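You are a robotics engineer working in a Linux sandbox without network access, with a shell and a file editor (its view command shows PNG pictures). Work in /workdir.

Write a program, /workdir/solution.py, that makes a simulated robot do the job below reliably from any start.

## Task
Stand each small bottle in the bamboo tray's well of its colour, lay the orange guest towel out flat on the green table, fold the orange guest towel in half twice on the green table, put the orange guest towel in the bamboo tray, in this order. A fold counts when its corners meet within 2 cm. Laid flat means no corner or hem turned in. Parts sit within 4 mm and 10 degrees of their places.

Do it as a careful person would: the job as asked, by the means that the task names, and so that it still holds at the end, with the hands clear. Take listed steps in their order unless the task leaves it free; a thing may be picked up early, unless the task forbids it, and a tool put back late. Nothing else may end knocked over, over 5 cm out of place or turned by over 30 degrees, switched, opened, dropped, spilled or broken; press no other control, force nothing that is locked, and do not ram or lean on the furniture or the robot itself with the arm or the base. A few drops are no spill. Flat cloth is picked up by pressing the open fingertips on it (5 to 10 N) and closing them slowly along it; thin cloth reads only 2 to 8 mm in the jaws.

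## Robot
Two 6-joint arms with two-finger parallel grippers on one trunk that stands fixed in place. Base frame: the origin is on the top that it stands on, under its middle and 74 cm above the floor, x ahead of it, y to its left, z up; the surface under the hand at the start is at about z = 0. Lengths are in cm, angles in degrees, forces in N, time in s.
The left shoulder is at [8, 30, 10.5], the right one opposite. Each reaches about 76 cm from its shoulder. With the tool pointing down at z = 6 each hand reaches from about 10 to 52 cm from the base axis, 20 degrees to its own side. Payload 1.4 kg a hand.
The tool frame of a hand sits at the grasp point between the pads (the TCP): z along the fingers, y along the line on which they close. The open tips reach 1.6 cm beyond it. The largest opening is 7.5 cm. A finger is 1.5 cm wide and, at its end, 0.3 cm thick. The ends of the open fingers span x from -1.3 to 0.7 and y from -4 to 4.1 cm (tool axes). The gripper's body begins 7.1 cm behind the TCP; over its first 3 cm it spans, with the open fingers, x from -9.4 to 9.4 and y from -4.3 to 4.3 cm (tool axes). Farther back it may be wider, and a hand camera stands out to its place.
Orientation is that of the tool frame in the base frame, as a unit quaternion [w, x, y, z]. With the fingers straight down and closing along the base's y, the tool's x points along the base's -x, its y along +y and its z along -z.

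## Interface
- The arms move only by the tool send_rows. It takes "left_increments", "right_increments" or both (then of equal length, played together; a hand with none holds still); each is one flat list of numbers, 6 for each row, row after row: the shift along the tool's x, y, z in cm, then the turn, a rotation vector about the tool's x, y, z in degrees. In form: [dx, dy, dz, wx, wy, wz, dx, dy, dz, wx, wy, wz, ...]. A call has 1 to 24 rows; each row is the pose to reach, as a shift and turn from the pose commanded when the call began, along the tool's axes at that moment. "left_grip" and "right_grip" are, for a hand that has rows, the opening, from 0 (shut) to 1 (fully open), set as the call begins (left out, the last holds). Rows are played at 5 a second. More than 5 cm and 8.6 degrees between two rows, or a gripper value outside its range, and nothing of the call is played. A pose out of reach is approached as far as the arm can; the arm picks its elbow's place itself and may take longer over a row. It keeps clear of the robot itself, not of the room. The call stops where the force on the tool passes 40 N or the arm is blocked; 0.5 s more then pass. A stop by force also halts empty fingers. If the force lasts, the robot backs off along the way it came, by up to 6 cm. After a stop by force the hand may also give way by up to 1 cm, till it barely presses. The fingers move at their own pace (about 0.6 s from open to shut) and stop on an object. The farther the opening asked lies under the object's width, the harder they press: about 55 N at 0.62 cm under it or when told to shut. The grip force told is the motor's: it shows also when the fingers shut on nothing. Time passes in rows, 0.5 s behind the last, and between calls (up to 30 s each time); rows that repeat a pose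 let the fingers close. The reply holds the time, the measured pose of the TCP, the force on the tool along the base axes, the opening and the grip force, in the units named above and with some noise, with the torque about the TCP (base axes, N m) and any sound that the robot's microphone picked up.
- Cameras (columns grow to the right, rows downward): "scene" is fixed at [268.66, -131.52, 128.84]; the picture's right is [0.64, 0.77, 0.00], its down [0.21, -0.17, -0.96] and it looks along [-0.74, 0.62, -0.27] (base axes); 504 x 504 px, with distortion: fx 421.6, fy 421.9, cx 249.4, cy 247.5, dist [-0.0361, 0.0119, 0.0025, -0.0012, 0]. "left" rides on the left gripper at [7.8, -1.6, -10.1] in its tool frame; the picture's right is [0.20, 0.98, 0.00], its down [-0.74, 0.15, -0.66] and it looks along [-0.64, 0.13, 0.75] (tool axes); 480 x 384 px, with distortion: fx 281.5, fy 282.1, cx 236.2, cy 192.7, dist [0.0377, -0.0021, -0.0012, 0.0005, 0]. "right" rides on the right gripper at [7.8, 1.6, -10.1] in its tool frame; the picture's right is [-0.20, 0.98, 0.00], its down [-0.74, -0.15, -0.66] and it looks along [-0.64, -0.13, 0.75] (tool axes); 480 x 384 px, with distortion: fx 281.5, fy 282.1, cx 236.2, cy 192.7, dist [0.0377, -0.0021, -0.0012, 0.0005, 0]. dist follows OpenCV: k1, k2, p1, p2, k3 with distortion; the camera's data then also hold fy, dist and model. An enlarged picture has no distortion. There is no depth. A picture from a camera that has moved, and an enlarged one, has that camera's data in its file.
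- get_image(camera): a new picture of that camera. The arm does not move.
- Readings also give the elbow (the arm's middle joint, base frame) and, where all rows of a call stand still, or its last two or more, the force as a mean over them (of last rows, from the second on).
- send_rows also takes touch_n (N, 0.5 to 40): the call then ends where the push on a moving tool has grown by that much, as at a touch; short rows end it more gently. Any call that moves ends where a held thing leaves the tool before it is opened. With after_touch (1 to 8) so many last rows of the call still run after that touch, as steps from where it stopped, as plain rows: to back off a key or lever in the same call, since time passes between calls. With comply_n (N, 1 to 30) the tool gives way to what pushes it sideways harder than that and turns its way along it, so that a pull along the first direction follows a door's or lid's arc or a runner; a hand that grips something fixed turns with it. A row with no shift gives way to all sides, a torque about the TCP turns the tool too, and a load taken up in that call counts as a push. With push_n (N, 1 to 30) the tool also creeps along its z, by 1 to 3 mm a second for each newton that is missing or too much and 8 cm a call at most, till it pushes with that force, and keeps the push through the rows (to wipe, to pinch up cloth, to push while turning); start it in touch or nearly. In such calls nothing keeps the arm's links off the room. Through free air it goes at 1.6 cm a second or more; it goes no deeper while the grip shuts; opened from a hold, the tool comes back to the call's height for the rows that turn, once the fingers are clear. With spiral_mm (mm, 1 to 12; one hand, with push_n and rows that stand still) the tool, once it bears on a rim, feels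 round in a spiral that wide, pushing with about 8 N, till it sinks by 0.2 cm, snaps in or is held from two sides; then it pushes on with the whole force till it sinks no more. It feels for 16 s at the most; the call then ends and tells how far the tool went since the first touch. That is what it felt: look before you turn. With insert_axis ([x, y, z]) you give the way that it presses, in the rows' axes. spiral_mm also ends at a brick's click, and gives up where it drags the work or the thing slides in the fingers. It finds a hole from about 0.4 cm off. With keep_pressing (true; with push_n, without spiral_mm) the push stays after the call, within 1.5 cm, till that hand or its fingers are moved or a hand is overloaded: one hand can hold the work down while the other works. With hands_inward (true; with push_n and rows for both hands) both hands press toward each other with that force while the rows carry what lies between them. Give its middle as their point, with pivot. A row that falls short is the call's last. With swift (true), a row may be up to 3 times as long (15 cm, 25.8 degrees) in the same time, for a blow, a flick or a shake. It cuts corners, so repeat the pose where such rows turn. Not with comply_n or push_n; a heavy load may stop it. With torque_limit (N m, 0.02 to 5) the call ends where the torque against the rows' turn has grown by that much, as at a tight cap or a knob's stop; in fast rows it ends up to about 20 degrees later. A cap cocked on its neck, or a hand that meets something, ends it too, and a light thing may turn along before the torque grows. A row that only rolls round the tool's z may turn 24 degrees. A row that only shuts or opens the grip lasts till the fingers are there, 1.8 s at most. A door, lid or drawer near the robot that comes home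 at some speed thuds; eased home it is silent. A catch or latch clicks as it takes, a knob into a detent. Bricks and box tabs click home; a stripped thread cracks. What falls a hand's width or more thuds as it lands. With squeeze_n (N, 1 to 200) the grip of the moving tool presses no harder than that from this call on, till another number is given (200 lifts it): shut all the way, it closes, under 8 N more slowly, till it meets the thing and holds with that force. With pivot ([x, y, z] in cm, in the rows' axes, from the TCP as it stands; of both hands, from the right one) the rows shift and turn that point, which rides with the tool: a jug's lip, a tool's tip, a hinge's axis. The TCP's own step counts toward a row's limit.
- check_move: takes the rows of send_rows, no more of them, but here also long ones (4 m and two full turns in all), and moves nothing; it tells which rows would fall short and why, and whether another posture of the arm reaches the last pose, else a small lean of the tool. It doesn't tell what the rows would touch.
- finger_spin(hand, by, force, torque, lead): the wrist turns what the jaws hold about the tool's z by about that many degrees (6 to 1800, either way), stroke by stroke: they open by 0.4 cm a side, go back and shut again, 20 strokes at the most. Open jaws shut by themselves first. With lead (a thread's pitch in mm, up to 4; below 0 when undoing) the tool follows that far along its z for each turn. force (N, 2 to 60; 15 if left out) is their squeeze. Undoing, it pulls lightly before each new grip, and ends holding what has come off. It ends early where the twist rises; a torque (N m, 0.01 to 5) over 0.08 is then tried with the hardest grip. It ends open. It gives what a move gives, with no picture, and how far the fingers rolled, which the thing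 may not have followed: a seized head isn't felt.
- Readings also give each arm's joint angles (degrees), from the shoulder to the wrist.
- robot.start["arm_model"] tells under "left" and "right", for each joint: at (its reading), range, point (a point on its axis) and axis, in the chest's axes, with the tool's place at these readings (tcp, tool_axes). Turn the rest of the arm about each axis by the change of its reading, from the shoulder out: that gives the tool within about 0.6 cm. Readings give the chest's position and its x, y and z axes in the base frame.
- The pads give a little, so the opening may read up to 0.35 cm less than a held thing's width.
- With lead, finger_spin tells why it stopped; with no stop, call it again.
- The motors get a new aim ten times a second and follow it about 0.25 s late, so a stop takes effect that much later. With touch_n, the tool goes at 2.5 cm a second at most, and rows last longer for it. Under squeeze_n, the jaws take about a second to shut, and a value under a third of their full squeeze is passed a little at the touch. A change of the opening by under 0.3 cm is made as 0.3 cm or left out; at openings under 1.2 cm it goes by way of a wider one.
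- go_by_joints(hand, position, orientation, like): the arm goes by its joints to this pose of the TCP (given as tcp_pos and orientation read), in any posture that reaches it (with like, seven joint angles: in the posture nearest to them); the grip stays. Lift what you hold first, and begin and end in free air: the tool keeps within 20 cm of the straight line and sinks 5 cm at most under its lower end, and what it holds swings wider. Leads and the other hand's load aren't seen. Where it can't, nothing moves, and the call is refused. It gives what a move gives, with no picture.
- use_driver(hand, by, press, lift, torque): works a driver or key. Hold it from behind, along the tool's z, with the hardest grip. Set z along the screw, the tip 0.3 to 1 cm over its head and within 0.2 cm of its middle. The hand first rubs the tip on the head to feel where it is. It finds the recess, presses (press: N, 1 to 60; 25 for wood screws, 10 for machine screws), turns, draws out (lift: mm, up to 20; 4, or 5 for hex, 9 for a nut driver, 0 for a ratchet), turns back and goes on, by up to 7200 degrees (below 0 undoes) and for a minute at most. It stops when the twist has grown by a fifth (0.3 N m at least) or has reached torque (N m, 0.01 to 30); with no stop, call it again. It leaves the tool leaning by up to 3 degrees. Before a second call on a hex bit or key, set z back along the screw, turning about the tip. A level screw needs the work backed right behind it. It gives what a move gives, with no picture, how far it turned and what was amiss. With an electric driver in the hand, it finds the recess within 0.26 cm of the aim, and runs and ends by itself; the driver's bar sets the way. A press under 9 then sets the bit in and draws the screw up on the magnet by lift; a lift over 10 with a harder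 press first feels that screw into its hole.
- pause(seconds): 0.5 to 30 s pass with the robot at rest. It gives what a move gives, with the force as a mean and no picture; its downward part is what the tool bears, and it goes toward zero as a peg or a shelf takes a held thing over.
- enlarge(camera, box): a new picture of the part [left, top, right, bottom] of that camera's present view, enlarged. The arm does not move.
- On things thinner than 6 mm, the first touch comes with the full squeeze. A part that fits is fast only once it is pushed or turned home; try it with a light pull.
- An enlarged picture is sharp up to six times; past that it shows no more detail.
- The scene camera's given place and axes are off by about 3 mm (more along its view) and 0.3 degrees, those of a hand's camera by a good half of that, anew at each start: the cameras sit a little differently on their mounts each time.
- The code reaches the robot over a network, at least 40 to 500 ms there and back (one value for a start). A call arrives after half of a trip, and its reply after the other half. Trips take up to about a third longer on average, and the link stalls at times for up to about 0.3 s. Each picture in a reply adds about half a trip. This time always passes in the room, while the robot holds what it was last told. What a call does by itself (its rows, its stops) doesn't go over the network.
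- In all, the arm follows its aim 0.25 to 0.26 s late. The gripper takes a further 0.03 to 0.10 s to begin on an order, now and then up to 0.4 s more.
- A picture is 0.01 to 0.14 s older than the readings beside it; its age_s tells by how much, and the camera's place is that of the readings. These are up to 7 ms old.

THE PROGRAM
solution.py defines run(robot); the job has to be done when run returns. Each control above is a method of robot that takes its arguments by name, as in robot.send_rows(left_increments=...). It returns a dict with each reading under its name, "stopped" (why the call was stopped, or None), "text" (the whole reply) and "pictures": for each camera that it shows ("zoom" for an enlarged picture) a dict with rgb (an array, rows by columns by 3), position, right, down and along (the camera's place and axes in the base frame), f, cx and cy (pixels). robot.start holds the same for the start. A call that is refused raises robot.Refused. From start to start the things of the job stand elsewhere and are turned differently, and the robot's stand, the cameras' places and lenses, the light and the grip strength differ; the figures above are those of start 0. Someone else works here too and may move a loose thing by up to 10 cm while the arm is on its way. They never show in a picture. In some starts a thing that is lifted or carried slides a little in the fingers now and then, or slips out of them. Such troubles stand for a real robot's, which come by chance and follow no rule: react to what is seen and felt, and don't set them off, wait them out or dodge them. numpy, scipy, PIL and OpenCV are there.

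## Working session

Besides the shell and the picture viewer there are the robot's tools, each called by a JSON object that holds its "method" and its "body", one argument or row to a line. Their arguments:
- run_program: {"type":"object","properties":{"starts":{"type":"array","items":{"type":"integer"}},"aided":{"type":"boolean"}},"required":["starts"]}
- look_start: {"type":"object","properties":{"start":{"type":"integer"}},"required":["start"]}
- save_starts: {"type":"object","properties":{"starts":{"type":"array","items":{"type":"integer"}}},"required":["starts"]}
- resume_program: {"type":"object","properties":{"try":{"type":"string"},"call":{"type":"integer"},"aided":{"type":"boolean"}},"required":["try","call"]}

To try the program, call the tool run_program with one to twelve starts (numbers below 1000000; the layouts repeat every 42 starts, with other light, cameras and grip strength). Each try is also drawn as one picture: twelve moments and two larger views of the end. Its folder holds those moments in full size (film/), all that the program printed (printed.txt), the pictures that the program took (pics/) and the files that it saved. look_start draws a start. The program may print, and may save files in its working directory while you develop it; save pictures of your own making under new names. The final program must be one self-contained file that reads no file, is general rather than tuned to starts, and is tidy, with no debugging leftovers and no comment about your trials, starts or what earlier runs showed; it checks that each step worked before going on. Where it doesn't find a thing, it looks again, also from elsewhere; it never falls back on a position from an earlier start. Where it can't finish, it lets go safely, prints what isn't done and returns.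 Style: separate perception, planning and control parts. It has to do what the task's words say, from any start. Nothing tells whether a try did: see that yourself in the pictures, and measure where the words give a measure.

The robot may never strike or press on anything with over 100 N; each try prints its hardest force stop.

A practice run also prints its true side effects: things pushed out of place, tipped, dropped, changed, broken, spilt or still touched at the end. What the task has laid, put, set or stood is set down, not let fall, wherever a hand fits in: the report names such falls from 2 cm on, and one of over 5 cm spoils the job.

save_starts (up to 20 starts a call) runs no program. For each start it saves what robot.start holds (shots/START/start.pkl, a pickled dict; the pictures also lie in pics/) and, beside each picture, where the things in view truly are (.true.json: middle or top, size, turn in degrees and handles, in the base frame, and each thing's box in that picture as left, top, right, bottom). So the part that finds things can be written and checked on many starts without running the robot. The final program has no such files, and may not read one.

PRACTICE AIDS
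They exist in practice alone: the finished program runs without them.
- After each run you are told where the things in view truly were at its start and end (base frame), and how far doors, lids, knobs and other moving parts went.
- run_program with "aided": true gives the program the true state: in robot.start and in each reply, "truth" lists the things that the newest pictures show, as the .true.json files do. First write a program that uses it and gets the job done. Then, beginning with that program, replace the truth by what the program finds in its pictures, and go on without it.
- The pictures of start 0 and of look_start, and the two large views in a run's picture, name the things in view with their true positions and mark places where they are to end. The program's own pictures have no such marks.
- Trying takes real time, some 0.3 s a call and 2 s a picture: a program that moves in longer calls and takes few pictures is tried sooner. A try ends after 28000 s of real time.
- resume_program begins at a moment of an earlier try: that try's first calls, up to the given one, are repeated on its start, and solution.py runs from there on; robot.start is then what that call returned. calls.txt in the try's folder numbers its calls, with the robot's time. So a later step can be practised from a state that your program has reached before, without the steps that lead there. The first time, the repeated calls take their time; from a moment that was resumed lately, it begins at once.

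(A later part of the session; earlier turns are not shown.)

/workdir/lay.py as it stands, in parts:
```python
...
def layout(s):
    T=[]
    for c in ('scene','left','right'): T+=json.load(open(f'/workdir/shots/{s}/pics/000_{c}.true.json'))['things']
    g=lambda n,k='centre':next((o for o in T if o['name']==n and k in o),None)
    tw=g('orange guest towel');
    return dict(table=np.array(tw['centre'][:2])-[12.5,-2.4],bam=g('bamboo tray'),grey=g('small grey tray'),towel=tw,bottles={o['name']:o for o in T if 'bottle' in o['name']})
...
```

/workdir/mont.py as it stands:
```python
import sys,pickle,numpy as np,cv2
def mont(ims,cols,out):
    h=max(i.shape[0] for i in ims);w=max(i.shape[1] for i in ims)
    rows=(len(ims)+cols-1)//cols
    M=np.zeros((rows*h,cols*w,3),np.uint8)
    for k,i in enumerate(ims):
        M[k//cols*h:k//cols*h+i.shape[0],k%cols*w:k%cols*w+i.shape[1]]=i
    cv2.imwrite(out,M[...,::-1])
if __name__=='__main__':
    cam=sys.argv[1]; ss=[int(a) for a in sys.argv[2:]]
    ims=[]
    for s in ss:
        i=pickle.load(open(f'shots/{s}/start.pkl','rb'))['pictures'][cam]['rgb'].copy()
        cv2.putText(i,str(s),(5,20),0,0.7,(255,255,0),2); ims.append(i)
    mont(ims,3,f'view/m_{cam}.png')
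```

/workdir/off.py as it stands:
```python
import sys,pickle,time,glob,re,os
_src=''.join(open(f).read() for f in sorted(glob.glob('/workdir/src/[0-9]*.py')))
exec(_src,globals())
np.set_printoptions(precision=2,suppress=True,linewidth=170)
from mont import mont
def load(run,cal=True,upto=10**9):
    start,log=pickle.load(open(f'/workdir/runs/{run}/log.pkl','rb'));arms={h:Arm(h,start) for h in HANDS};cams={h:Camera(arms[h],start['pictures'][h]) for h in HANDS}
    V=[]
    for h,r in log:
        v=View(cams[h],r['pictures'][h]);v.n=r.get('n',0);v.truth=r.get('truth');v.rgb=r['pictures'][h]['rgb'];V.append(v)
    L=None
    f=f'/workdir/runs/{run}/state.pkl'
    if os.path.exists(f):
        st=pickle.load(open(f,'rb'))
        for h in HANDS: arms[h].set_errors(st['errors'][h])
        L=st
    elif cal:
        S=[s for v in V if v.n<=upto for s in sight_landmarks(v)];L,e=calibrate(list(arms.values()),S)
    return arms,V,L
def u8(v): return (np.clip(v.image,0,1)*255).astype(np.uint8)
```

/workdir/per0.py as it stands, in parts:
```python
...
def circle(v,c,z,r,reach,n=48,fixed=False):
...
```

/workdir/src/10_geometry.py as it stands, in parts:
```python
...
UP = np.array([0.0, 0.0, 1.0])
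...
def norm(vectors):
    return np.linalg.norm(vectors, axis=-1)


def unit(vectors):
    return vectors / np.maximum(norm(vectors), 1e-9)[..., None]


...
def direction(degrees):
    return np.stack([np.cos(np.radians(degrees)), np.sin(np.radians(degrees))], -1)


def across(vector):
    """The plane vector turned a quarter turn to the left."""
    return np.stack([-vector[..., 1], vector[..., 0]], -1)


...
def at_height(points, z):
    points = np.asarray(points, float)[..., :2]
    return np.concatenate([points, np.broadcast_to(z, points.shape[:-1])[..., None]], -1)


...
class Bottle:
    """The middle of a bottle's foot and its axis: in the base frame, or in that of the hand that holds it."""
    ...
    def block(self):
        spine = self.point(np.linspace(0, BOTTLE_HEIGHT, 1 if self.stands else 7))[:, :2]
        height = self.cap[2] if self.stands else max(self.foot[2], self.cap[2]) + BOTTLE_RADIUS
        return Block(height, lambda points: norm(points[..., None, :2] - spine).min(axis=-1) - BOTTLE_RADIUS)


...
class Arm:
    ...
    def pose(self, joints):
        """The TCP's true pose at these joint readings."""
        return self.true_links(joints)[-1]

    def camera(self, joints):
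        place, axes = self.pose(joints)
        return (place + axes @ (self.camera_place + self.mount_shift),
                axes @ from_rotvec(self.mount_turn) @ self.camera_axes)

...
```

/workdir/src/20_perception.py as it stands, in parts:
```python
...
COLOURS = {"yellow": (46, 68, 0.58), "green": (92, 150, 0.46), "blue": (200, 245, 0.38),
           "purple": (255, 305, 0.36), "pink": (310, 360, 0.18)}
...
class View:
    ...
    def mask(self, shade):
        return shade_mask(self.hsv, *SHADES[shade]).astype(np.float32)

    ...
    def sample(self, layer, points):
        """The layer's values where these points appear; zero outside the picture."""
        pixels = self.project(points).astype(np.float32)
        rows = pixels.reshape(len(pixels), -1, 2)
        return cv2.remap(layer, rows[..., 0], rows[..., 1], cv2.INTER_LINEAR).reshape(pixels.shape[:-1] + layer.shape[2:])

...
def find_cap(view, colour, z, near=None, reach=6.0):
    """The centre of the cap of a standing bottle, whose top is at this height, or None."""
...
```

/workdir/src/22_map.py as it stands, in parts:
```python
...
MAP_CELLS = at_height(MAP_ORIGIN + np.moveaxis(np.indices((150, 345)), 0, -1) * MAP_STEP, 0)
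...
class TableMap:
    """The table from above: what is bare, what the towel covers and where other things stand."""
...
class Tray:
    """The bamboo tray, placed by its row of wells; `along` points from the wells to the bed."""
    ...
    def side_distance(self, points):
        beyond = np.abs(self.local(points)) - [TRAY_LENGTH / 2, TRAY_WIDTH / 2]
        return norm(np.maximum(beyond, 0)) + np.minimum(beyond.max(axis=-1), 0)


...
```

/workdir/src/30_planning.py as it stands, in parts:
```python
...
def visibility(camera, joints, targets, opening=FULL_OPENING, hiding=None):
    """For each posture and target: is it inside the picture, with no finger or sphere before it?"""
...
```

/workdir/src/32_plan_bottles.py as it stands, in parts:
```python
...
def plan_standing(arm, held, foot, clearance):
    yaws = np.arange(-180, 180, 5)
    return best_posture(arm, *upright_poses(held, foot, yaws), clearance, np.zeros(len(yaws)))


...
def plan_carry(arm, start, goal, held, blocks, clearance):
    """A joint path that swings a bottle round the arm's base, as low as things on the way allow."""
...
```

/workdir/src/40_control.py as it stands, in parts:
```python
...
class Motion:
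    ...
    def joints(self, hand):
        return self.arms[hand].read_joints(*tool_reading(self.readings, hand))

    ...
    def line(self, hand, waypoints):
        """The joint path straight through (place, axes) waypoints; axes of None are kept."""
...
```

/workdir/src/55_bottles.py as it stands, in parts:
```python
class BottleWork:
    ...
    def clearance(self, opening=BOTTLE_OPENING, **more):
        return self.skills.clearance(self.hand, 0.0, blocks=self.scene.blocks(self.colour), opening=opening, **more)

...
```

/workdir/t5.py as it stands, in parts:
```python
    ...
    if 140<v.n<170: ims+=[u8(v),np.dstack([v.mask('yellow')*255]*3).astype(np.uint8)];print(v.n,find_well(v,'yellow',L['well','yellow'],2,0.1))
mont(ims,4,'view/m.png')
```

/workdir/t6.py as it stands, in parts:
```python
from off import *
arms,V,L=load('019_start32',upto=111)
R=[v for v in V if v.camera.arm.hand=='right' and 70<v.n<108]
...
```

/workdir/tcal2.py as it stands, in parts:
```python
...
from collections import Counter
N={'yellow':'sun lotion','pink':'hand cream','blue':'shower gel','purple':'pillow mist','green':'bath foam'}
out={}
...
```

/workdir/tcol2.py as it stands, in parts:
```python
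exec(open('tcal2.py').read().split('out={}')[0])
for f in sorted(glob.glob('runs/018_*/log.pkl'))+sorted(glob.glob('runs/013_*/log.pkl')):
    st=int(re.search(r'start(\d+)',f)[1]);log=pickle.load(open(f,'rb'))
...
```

```bash
cd /workdir; cat > t7.py <<'EOF'
from off import *
for run in ('020_start17','020_start3'):
    arms,V,L=load(run)
    last=None
    for v in V:
        T={o['name'].replace('small ','').replace(' bottle',''):np.round(o['centre'],1).tolist() for o in v.truth or [] if 'bottle' in o['name'] and 'centre' in o}
        for n in ('hand cream','sun lotion'):
            if n in T and (last or {}).get(n) is not None and norm(np.array(T[n])-last[n])>0.6: print(run,v.n,v.camera.arm.hand,n,last[n],'->',T[n])
        last={**(last or {}),**T}
EOF
python3 t7.py
```

```text
020_start17 142 right sun lotion [36.5, -39.5, 4.3] -> [20.5, 3.3, 5.2]
020_start17 155 left sun lotion [20.5, 3.3, 5.2] -> [36.6, -39.3, 4.3]
020_start17 201 right sun lotion [36.6, -39.3, 4.3] -> [20.4, 3.3, 5.3]
020_start17 215 left sun lotion [20.4, 3.3, 5.3] -> [38.9, -39.0, 4.3]
020_start17 277 right sun lotion [38.9, -39.0, 4.3] -> [20.4, 3.2, 5.3]
020_start17 290 left sun lotion [20.4, 3.2, 5.3] -> [39.0, -39.0, 4.3]
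020_start17 342 right sun lotion [39.0, -39.0, 4.3] -> [20.2, 3.3, 5.4]
020_start17 355 left sun lotion [20.2, 3.3, 5.4] -> [39.2, -38.8, 4.3]
020_start17 404 right sun lotion [39.2, -38.8, 4.3] -> [20.4, 3.4, 5.4]
020_start17 417 left sun lotion [20.4, 3.4, 5.4] -> [39.2, -38.6, 4.3]
020_start17 466 right sun lotion [39.2, -38.6, 4.3] -> [20.4, 3.2, 5.1]
020_start17 479 left hand cream [39.3, -33.1, 4.3] -> [43.3, -35.0, 1.8]
020_start17 479 left sun lotion [20.4, 3.2, 5.1] -> [42.2, -38.7, 4.3]
020_start17 557 right sun lotion [42.2, -38.7, 4.3] -> [20.2, 3.1, 5.8]
020_start3 147 right sun lotion [31.5, -34.2, 4.3] -> [20.0, 3.0, 5.3]
020_start3 160 left sun lotion [20.0, 3.0, 5.3] -> [31.6, -34.2, 4.3]
020_start3 423 left sun lotion [31.6, -34.2, 4.3] -> [22.7, -5.4, 3.9]
020_start3 488 left sun lotion [22.7, -5.4, 3.9] -> [28.6, 40.6, 8.2]
020_start3 497 left sun lotion [28.6, 40.6, 8.2] -> [28.6, 40.4, 4.5]
020_start3 562 right hand cream [33.5, -27.5, 4.3] -> [20.0, 3.2, 5.0]
020_start3 569 left hand cream [20.0, 3.2, 5.0] -> [19.9, 3.1, 3.9]
020_start3 576 left hand cream [19.9, 3.1, 3.9] -> [27.5, 28.1, 8.8]
020_start3 583 left hand cream [27.5, 28.1, 8.8] -> [27.5, 28.1, 4.5]
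```

```bash
cd /workdir; cat > t8.py <<'EOF'
from off import *
arms,V,L=load(sys.argv[1]);ns=eval(sys.argv[2]);sc=float(sys.argv[4]) if len(sys.argv)>4 else 0.8
ims=[]
for v in V:
    if any((v.n==n if isinstance(n,int) else n[0]<=v.n<=n[1]) for n in ns):
        i=cv2.resize(u8(v),None,fx=sc,fy=sc,interpolation=cv2.INTER_AREA);cv2.putText(i,f'{v.n} {v.camera.arm.hand}',(4,14),0,.5,(255,255,0),1);ims.append(i)
mont(ims,int(sys.argv[3]) if len(sys.argv)>3 else 4,'view/m.png');print(len(ims))
EOF
python3 t8.py 020_start17 '[(135,143),(193,202),(268,278),(458,467),(540,557)]' 4 0.8; sed -n '200,216p;465,480p' runs/020_start17/calls.txt | tr '\n' ';'
```

```text
17
200 371.5 s send_rows;201 371.6 s get_image;202 373.1 s send_rows;203 377.7 s send_rows;204 379.3 s send_rows;205 381.5 s send_rows;206 382.9 s send_rows;207 384.3 s send_rows;208 385.5 s send_rows;209 387.1 s send_rows;210 388.4 s send_rows;211 389.6 s send_rows;212 393.3 s send_rows;213 396.9 s send_rows;214 397.7 s send_rows;215 397.8 s get_image;216 402.5 s send_rows;465 865.9 s send_rows;466 866.0 s get_image;467 867.5 s send_rows;468 872.5 s send_rows;469 874.6 s send_rows;470 876.8 s send_rows;471 878.2 s send_rows;472 879.6 s send_rows;473 880.8 s send_rows;474 882.7 s send_rows;475 883.9 s send_rows;476 885.1 s send_rows;477 889.6 s send_rows;478 890.4 s send_rows;479 890.5 s get_image;480 894.0 s send_rows;
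```

View /workdir/view/m.png

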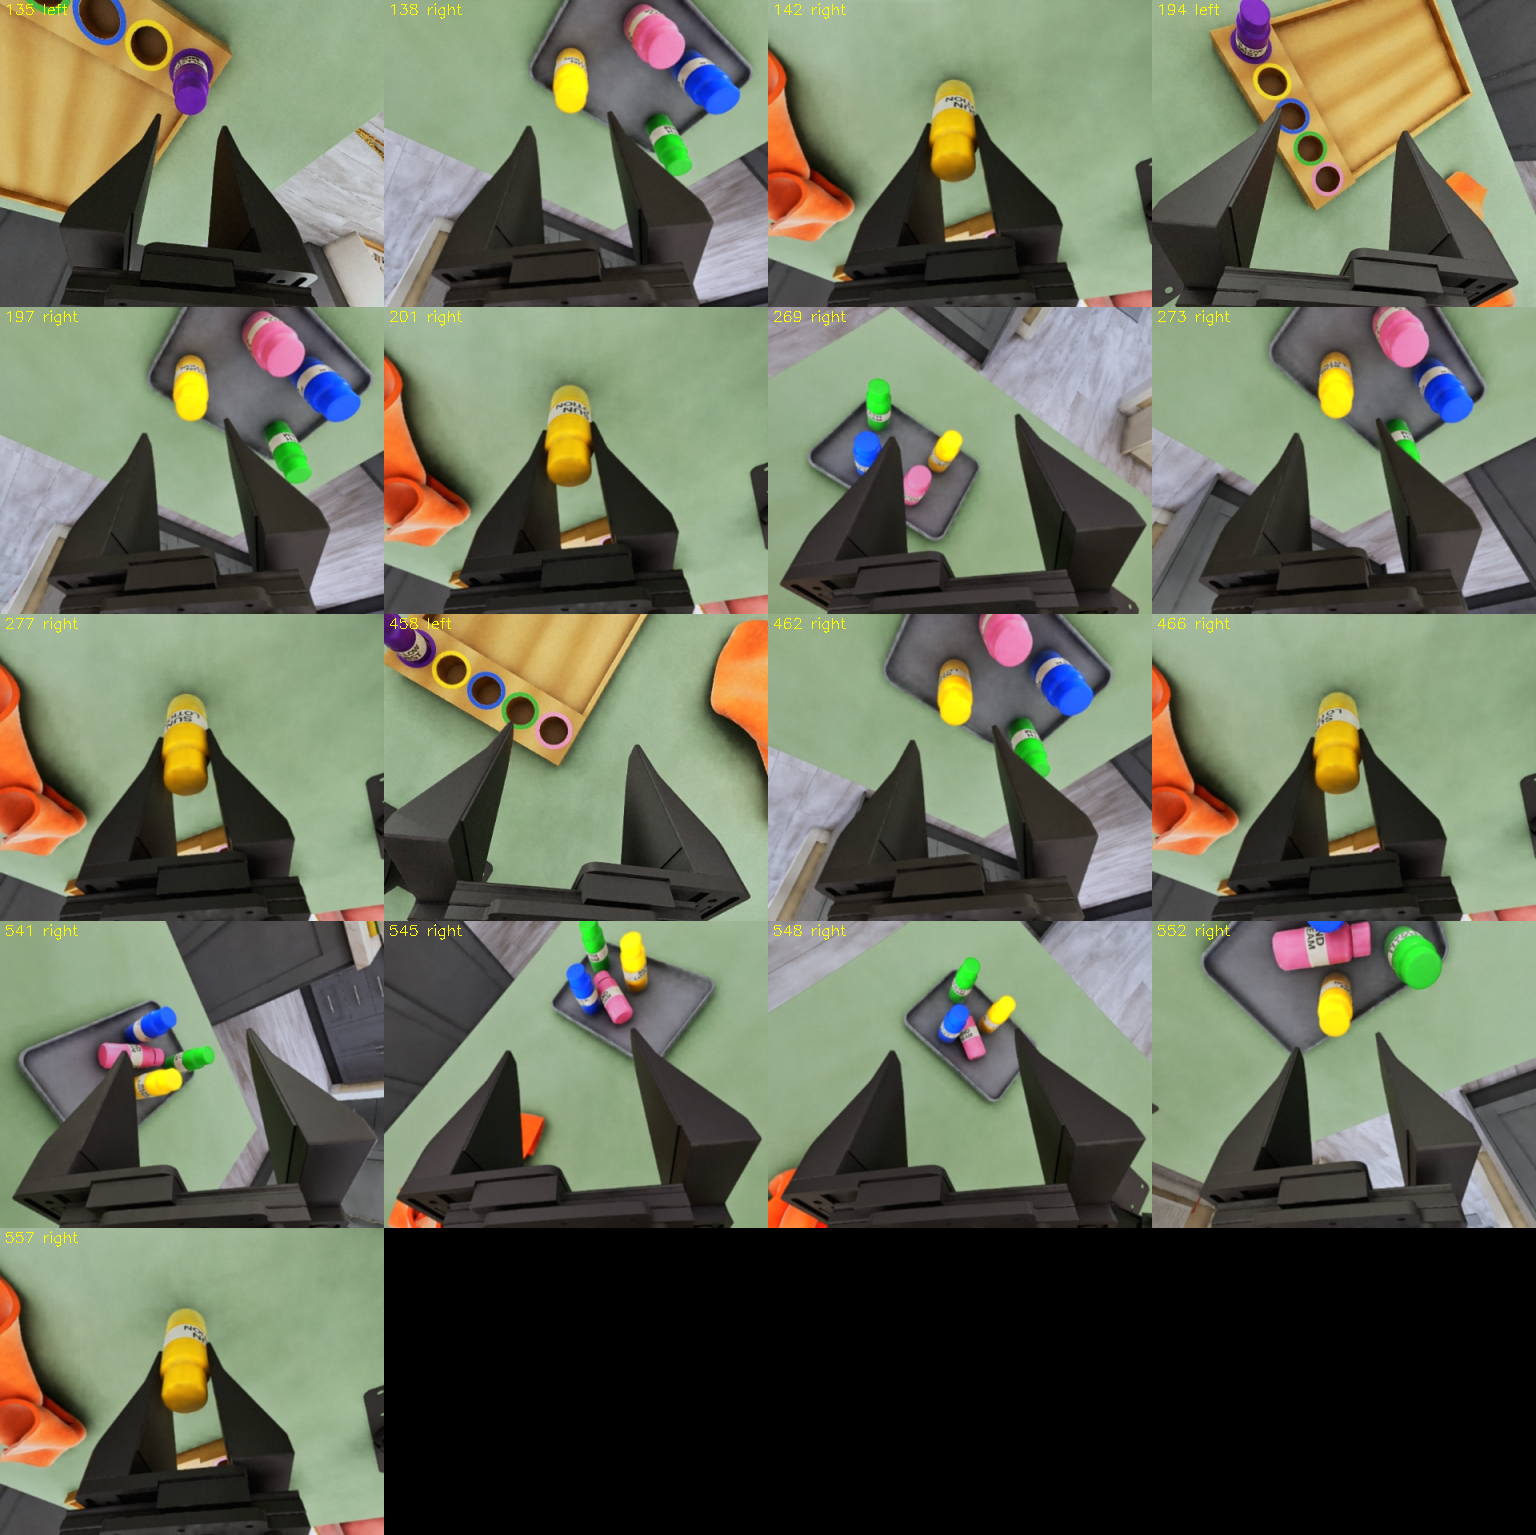

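```bash
cd /workdir; cat > t9.py <<'EOF'
from off import *
arms,V,L=load('020_start17')
scan=[v for v in V if v.n<=45][:10];table=TableMap(scan);tray=Tray(L['wells'],scan)
B={c:Bottle(*b) for c,b in L['bottles'].items()}
arm=arms['right'];v=[v for v in V if v.n==466][0];q=v.joints;print(q,arm.pose(q)[0])
held=Bottle(np.array([0,0,5.7]),np.array([0,0,-1.]))
blocks=[table.clutter,tray.block]+[B[c].block() for c in('pink','blue','green')]
cl=lambda j:arm.clearance(j,blocks,opening=3.6)
foot=np.array([39.2,-38.6,.4])
g=plan_standing(arm,held,foot,cl);print(g,cl(g))
P=plan_carry(arm,q,g,held,blocks+[table.heap],cl)
for j in P[::5]:
    p,R=arm.pose(j);print(p+R@held.foot,j,cl(j).round(1),[round(float(B[c].block().side_distance(p+R@held.foot)),1) for c in('pink','blue')])
arms,V,L=load('020_start3')
ims=[]
for v in V:
    if v.camera.arm.hand=='right' and 150<v.n<420 and abs(v.camera.arm.pose(v.joints)[0][2]-13)<1:
        print(v.n,find_cap(v,'yellow',8.2,np.array([31.6,-34.2,8.2]),3));ims+=[u8(v),np.dstack([v.mask('yellow')*255]*3).astype(np.uint8)]
mont(ims[:4],4,'view/m.png')
EOF
python3 t9.py
```

```text
[65.57 31.59 76.89 74.74 -1.66  1.13] [20.08  2.97  7.05]
[-15.44  29.15  82.83  71.25  -1.51 -17.42] 1.6554670657831492
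[20.1   2.96  1.35] [65.57 31.59 76.89 74.74 -1.66  1.13] 3.7 [39.5, 42.4]
[20.1   2.96  1.53] [65.57 31.55 76.54 75.13 -1.66  1.13] 3.7 [39.5, 42.4]
[20.71  1.27  1.6 ] [63.48 28.59 80.95 73.72 -1.66  0.73] 3.7 [37.7, 40.7]
[21.81 -2.91  1.6 ] [58.25 21.7  91.02 70.61 -1.65 -0.27] 3.7 [33.5, 36.7]
[22.41 -6.88  1.6 ] [53.02 15.45 99.47 68.48 -1.64 -1.26] 3.7 [29.8, 33.3]
[ 22.62 -10.51   1.6 ] [ 47.79   9.87 106.41  67.18  -1.63  -2.25] 3.7 [26.7, 30.5]
[ 22.59 -13.71   1.6 ] [ 42.57   5.07 111.92  66.52  -1.62  -3.25] 3.7 [24.2, 28.4]
[ 22.51 -16.44   1.6 ] [ 37.38   1.19 116.06  66.31  -1.61  -4.28] 3.7 [22.3, 26.8]
[ 22.53 -18.72   1.6 ] [ 32.23  -1.6  118.86  66.33  -1.6   -5.35] 3.7 [20.7, 25.5]
[ 22.79 -20.61   1.6 ] [ 27.13  -3.19 120.38  66.42  -1.59  -6.48] 3.7 [19.4, 24.4]
[ 23.41 -22.2    1.6 ] [ 22.09  -3.47 120.64  66.43  -1.58  -7.66] 3.7 [17.9, 23.1]
[ 24.47 -23.63   1.6 ] [ 17.11  -2.45 119.67  66.37  -1.57  -8.9 ] 3.7 [16.3, 21.6]
[ 25.97 -25.04   1.6 ] [ 12.17  -0.18 117.45  66.3   -1.56 -10.18] 3.7 [14.3, 19.6]
[ 27.91 -26.58   1.6 ] [  7.25   3.21 113.95  66.38  -1.55 -11.49] 3.7 [11.8, 17.3]
[ 30.2  -28.4    2.76] [  2.34   7.04 107.02  69.41  -1.54 -12.8 ] 3.7 [8.9, 14.6]
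[ 32.72 -30.61   4.52] [ -2.57  11.72  97.44  74.26  -1.53 -14.11] 3.7 [5.7, 11.6]
[ 35.52 -33.3    9.81] [ -7.53  16.2   79.45  85.71  -1.48 -15.38] 3.7 [2.5, 8.7]
[ 38.21 -36.54   9.82] [-12.49  21.18  72.48  85.64  -1.44 -16.64] 3.7 [2.3, 6.9]
203 None
256 None
306 None
358 None
412 [ 31.49 -34.3    8.2 ]
```

View /workdir/view/m.png

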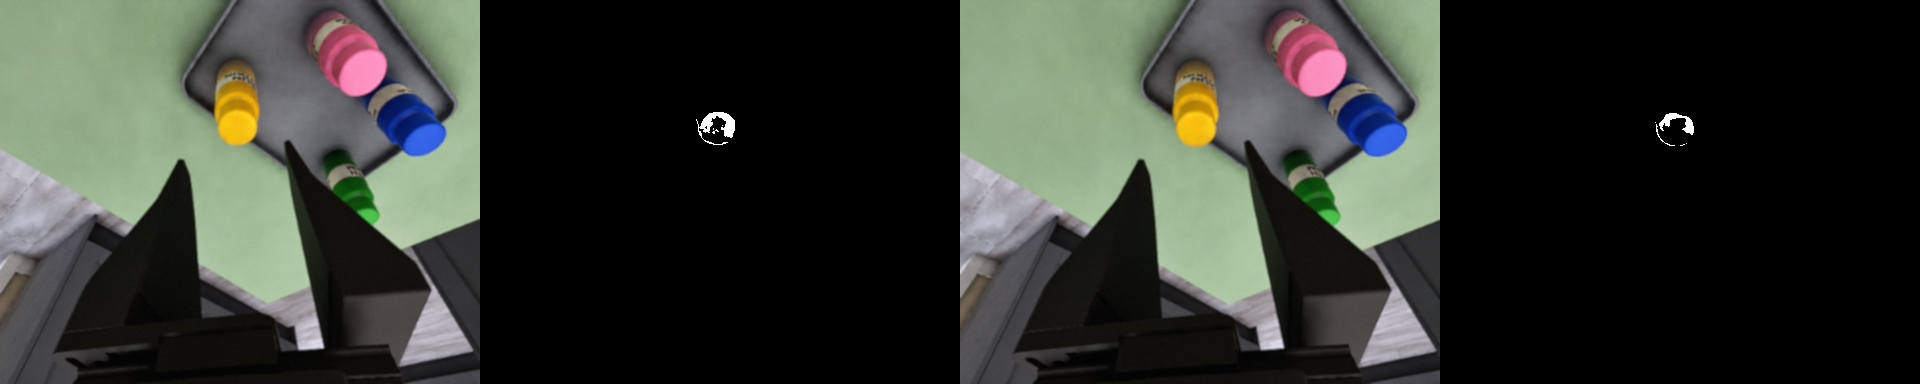

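```bash
cd /workdir; cat > tcol3.py <<'EOF'
from off import *
from lay import layout
D={k:[] for k in('cap','body','ring','bamboo','towel')}
runs=[os.path.basename(r) for r in sorted(glob.glob('runs/020_*'))]+['019_start32']+[os.path.basename(r) for r in sorted(glob.glob('runs/018_*')) if r[-2:] in('14','20','28')]
for run in runs:
    arms,V,L=load(run,upto=111);V=[v for v in V if v.n<=109]
    if 'wells' in L: wells=L['wells'];cap=layout(int(run.split('start')[1]))['bottles']['small sun lotion bottle']['centre'];cap=at_height(cap,8.2)
    else: wells={c:L['well',c] for c in COLOURS};cap=L['cap','yellow']
    tray=Tray(wells,V[:10]);T=TableMap(V[:10])
    tw=MAP_CELLS[ndimage.binary_erosion(T.towel,iterations=4)][::12]+UP*1.5
    ring=wells['yellow']+at_height(direction(np.arange(0,360,30))*1.76,0)
    bam=np.array([at_height(tray.centre+tray.along*a+across(tray.along)*b,z) for a,b,z in [(a,b,.6) for a in range(-7,14,4) for b in(-6,-2,2,6)]+[(-16.4,b,2.6) for b in range(-8,9,4)]])
    for v in V:
        H=np.ascontiguousarray(v.hsv.transpose(1,2,0))
        def add(k,P):
            ok=visibility(v.camera,v.joints[None],P)[0]&(norm(P-v.pose[0])<(32 if k=='ring' else 50))
            if ok.any():
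                s=v.sample(H,P[ok]);s=s[(s[:,0]>5)&(s[:,0]<75)&(s[:,2]>.15)];D[k]+=[[*x,runs.index(run)*2+(v.camera.arm.hand=='left')] for x in s]
        add('cap',cap+at_height(direction(np.arange(0,360,90))*.5,0));u=at_height(unit((v.pose[0]-cap)[:2]),0)
        add('body',cap+u*1.3-np.array([2,2.4,2.8,6,6.5])[:,None]*UP);add('ring',ring);add('bamboo',bam);add('towel',tw)
D={k:np.array(v) for k,v in D.items()};pickle.dump(D,open('col3.pkl','wb'))
im=np.full((700,1400,3),255,np.uint8)
for k,c in zip(('towel','bamboo','body','cap','ring'),((255,80,0),(120,80,30),(0,160,0),(0,0,255),(200,0,200))):
    print(k,len(D[k]),'hue',np.percentile(D[k][:,0],[1,5,50,95,99]),'sat',np.percentile(D[k][:,1],[1,5,50,95,99]))
    for h,s,v,_ in D[k][::1 if k in('cap','body','ring') else 2]: cv2.circle(im,(int(h*20),int(700-s*690)),1+(k!='towel'),c,-1)
for h in range(0,70,5):cv2.line(im,(h*20,0),(h*20,700),(200,200,200));cv2.putText(im,str(h),(h*20,695),0,.5,(0,0,0))
for s in np.arange(.1,1,.1):cv2.line(im,(0,int(700-s*690)),(1400,int(700-s*690)),(200,200,200));cv2.putText(im,f'{s:.1f}',(0,int(700-s*690)),0,.5,(0,0,0))
mont([im],1,'view/m.png')
EOF
python3 tcol3.py
```

```text
Traceback (most recent call last):
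  File "/workdir/tcol3.py", line 6, in <module>
    arms,V,L=load(run,upto=111);V=[v for v in V if v.n<=109]
             ~~~~^^^^^^^^^^^^^^
  File "/workdir/off.py", line 7, in load
    start,log=pickle.load(open(f'/workdir/runs/{run}/log.pkl','rb'));arms={h:Arm(h,start) for h in HANDS};cams={h:Camera(arms[h],start['pictures'][h]) for h in HANDS}
                          ~~~~^^^^^^^^^^^^^^^^^^^^^^^^^^^^^^^^^^^^^
FileNotFoundError: [Errno 2] No such file or directory: '/workdir/runs/018_start14/log.pkl'
```

View /workdir/view/m.png

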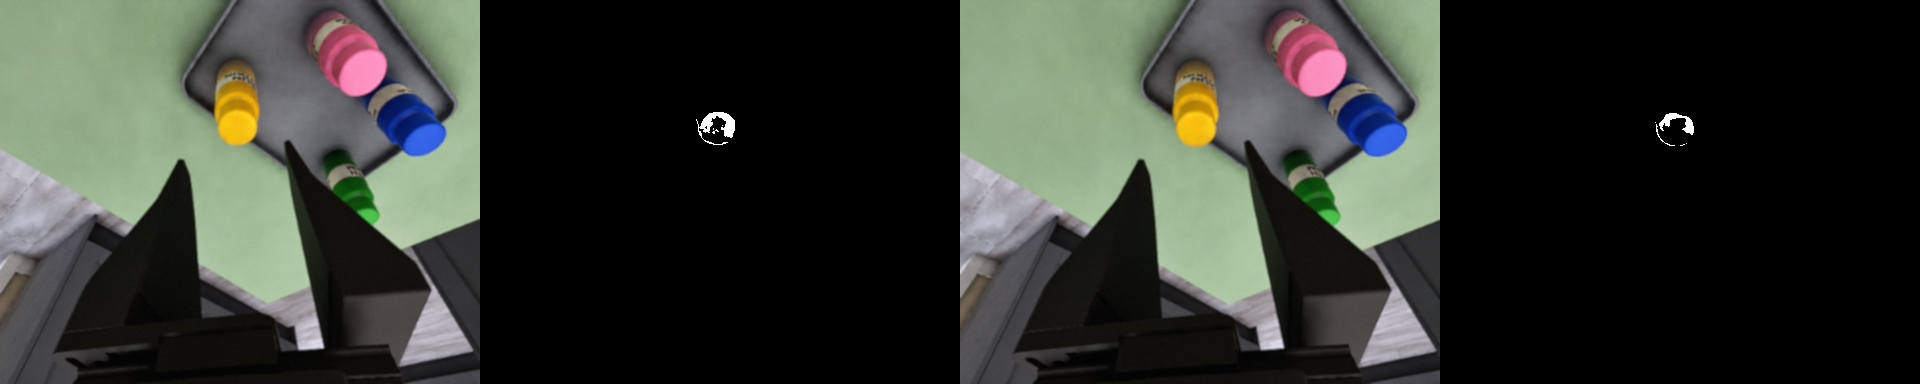

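```bash
cd /workdir; ls runs runs/018_start14; ls runs/*/log.pkl; df -h /workdir | tail -1; du -sh runs; sed -i "s/^runs=.*/runs=[r.split('\/')[1] for r in sorted(glob.glob('runs\/0[12]*\/log.pkl'))]/" tcol3.py; python3 tcol3.py
```

```text
runs:
002_start1
005_start0
006_start0
007_start1
008_start1
009_start1
010_start1
011_start1
012_start1
013_start14
013_start2
013_start31
013_start7
014_start1
015_start1
016_start1
017_start1
018_start1
018_start14
018_start20
018_start28
018_start32
018_start39
019_start1
019_start32
019_start39
020_start1
020_start17
020_start26
020_start3
020_start39
020_start8

runs/018_start14:
calls.txt
film
film.png
pics
printed.txt
solution.py
runs/006_start0/log.pkl
runs/008_start1/log.pkl
runs/009_start1/log.pkl
runs/010_start1/log.pkl
runs/011_start1/log.pkl
runs/012_start1/log.pkl
runs/013_start14/log.pkl
runs/013_start2/log.pkl
runs/013_start31/log.pkl
runs/013_start7/log.pkl
runs/018_start1/log.pkl
runs/018_start20/log.pkl
runs/018_start28/log.pkl
runs/018_start32/log.pkl
runs/018_start39/log.pkl
runs/019_start1/log.pkl
runs/019_start32/log.pkl
runs/019_start39/log.pkl
runs/020_start1/log.pkl
runs/020_start17/log.pkl
runs/020_start26/log.pkl
runs/020_start3/log.pkl
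runs/020_start39/log.pkl
runs/020_start8/log.pkl
/dev/vda        252G  2.6G   79G   4% /
1.2G	runsTraceback (most recent call last):
  File "/workdir/tcol3.py", line 6, in <module>
    arms,V,L=load(run,upto=111);V=[v for v in V if v.n<=109]
             ~~~~^^^^^^^^^^^^^^
  File "/workdir/off.py", line 7, in load
    start,log=pickle.load(open(f'/workdir/runs/{run}/log.pkl','rb'));arms={h:Arm(h,start) for h in HANDS};cams={h:Camera(arms[h],start['pictures'][h]) for h in HANDS}
    ^^^^^^^^^
ValueError: not enough values to unpack (expected 2, got 1)
```

View /workdir/view/m.png

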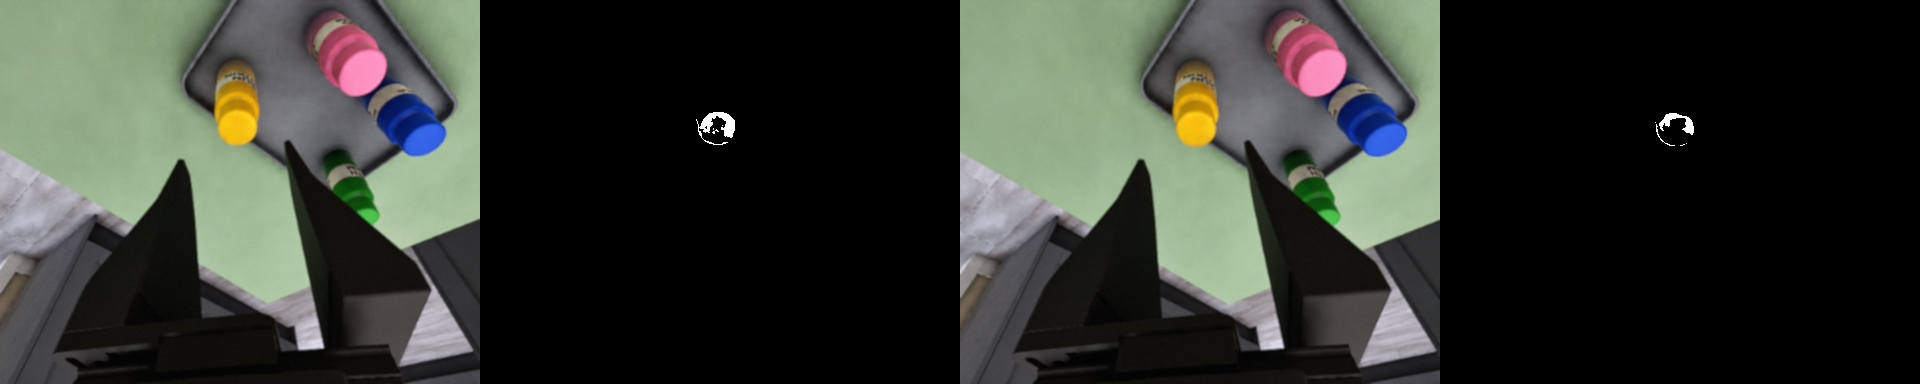

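```bash
cd /workdir; sed -i "s/^runs=.*/runs=[r.split('\/')[1] for r in sorted(glob.glob('runs\/02*\/log.pkl'))]+['019_start32','018_start20','018_start28']/" tcol3.py; python3 tcol3.py
```

```text
towel 2548 hue [ 7.53 10.57 17.85 24.69 29.5 ] sat [0.46 0.62 0.83 0.95 0.98]
bamboo 2267 hue [33.51 34.9  39.37 44.11 48.55] sat [0.43 0.45 0.54 0.66 0.72]
body 409 hue [33.45 37.55 45.74 51.21 52.92] sat [0.36 0.5  0.91 0.98 0.99]
cap 370 hue [46.98 48.11 52.   59.29 62.26] sat [0.61 0.72 0.84 0.9  0.92]
ring 664 hue [45.24 47.83 50.64 58.27 58.87] sat [0.62 0.67 0.79 0.92 0.93]
```

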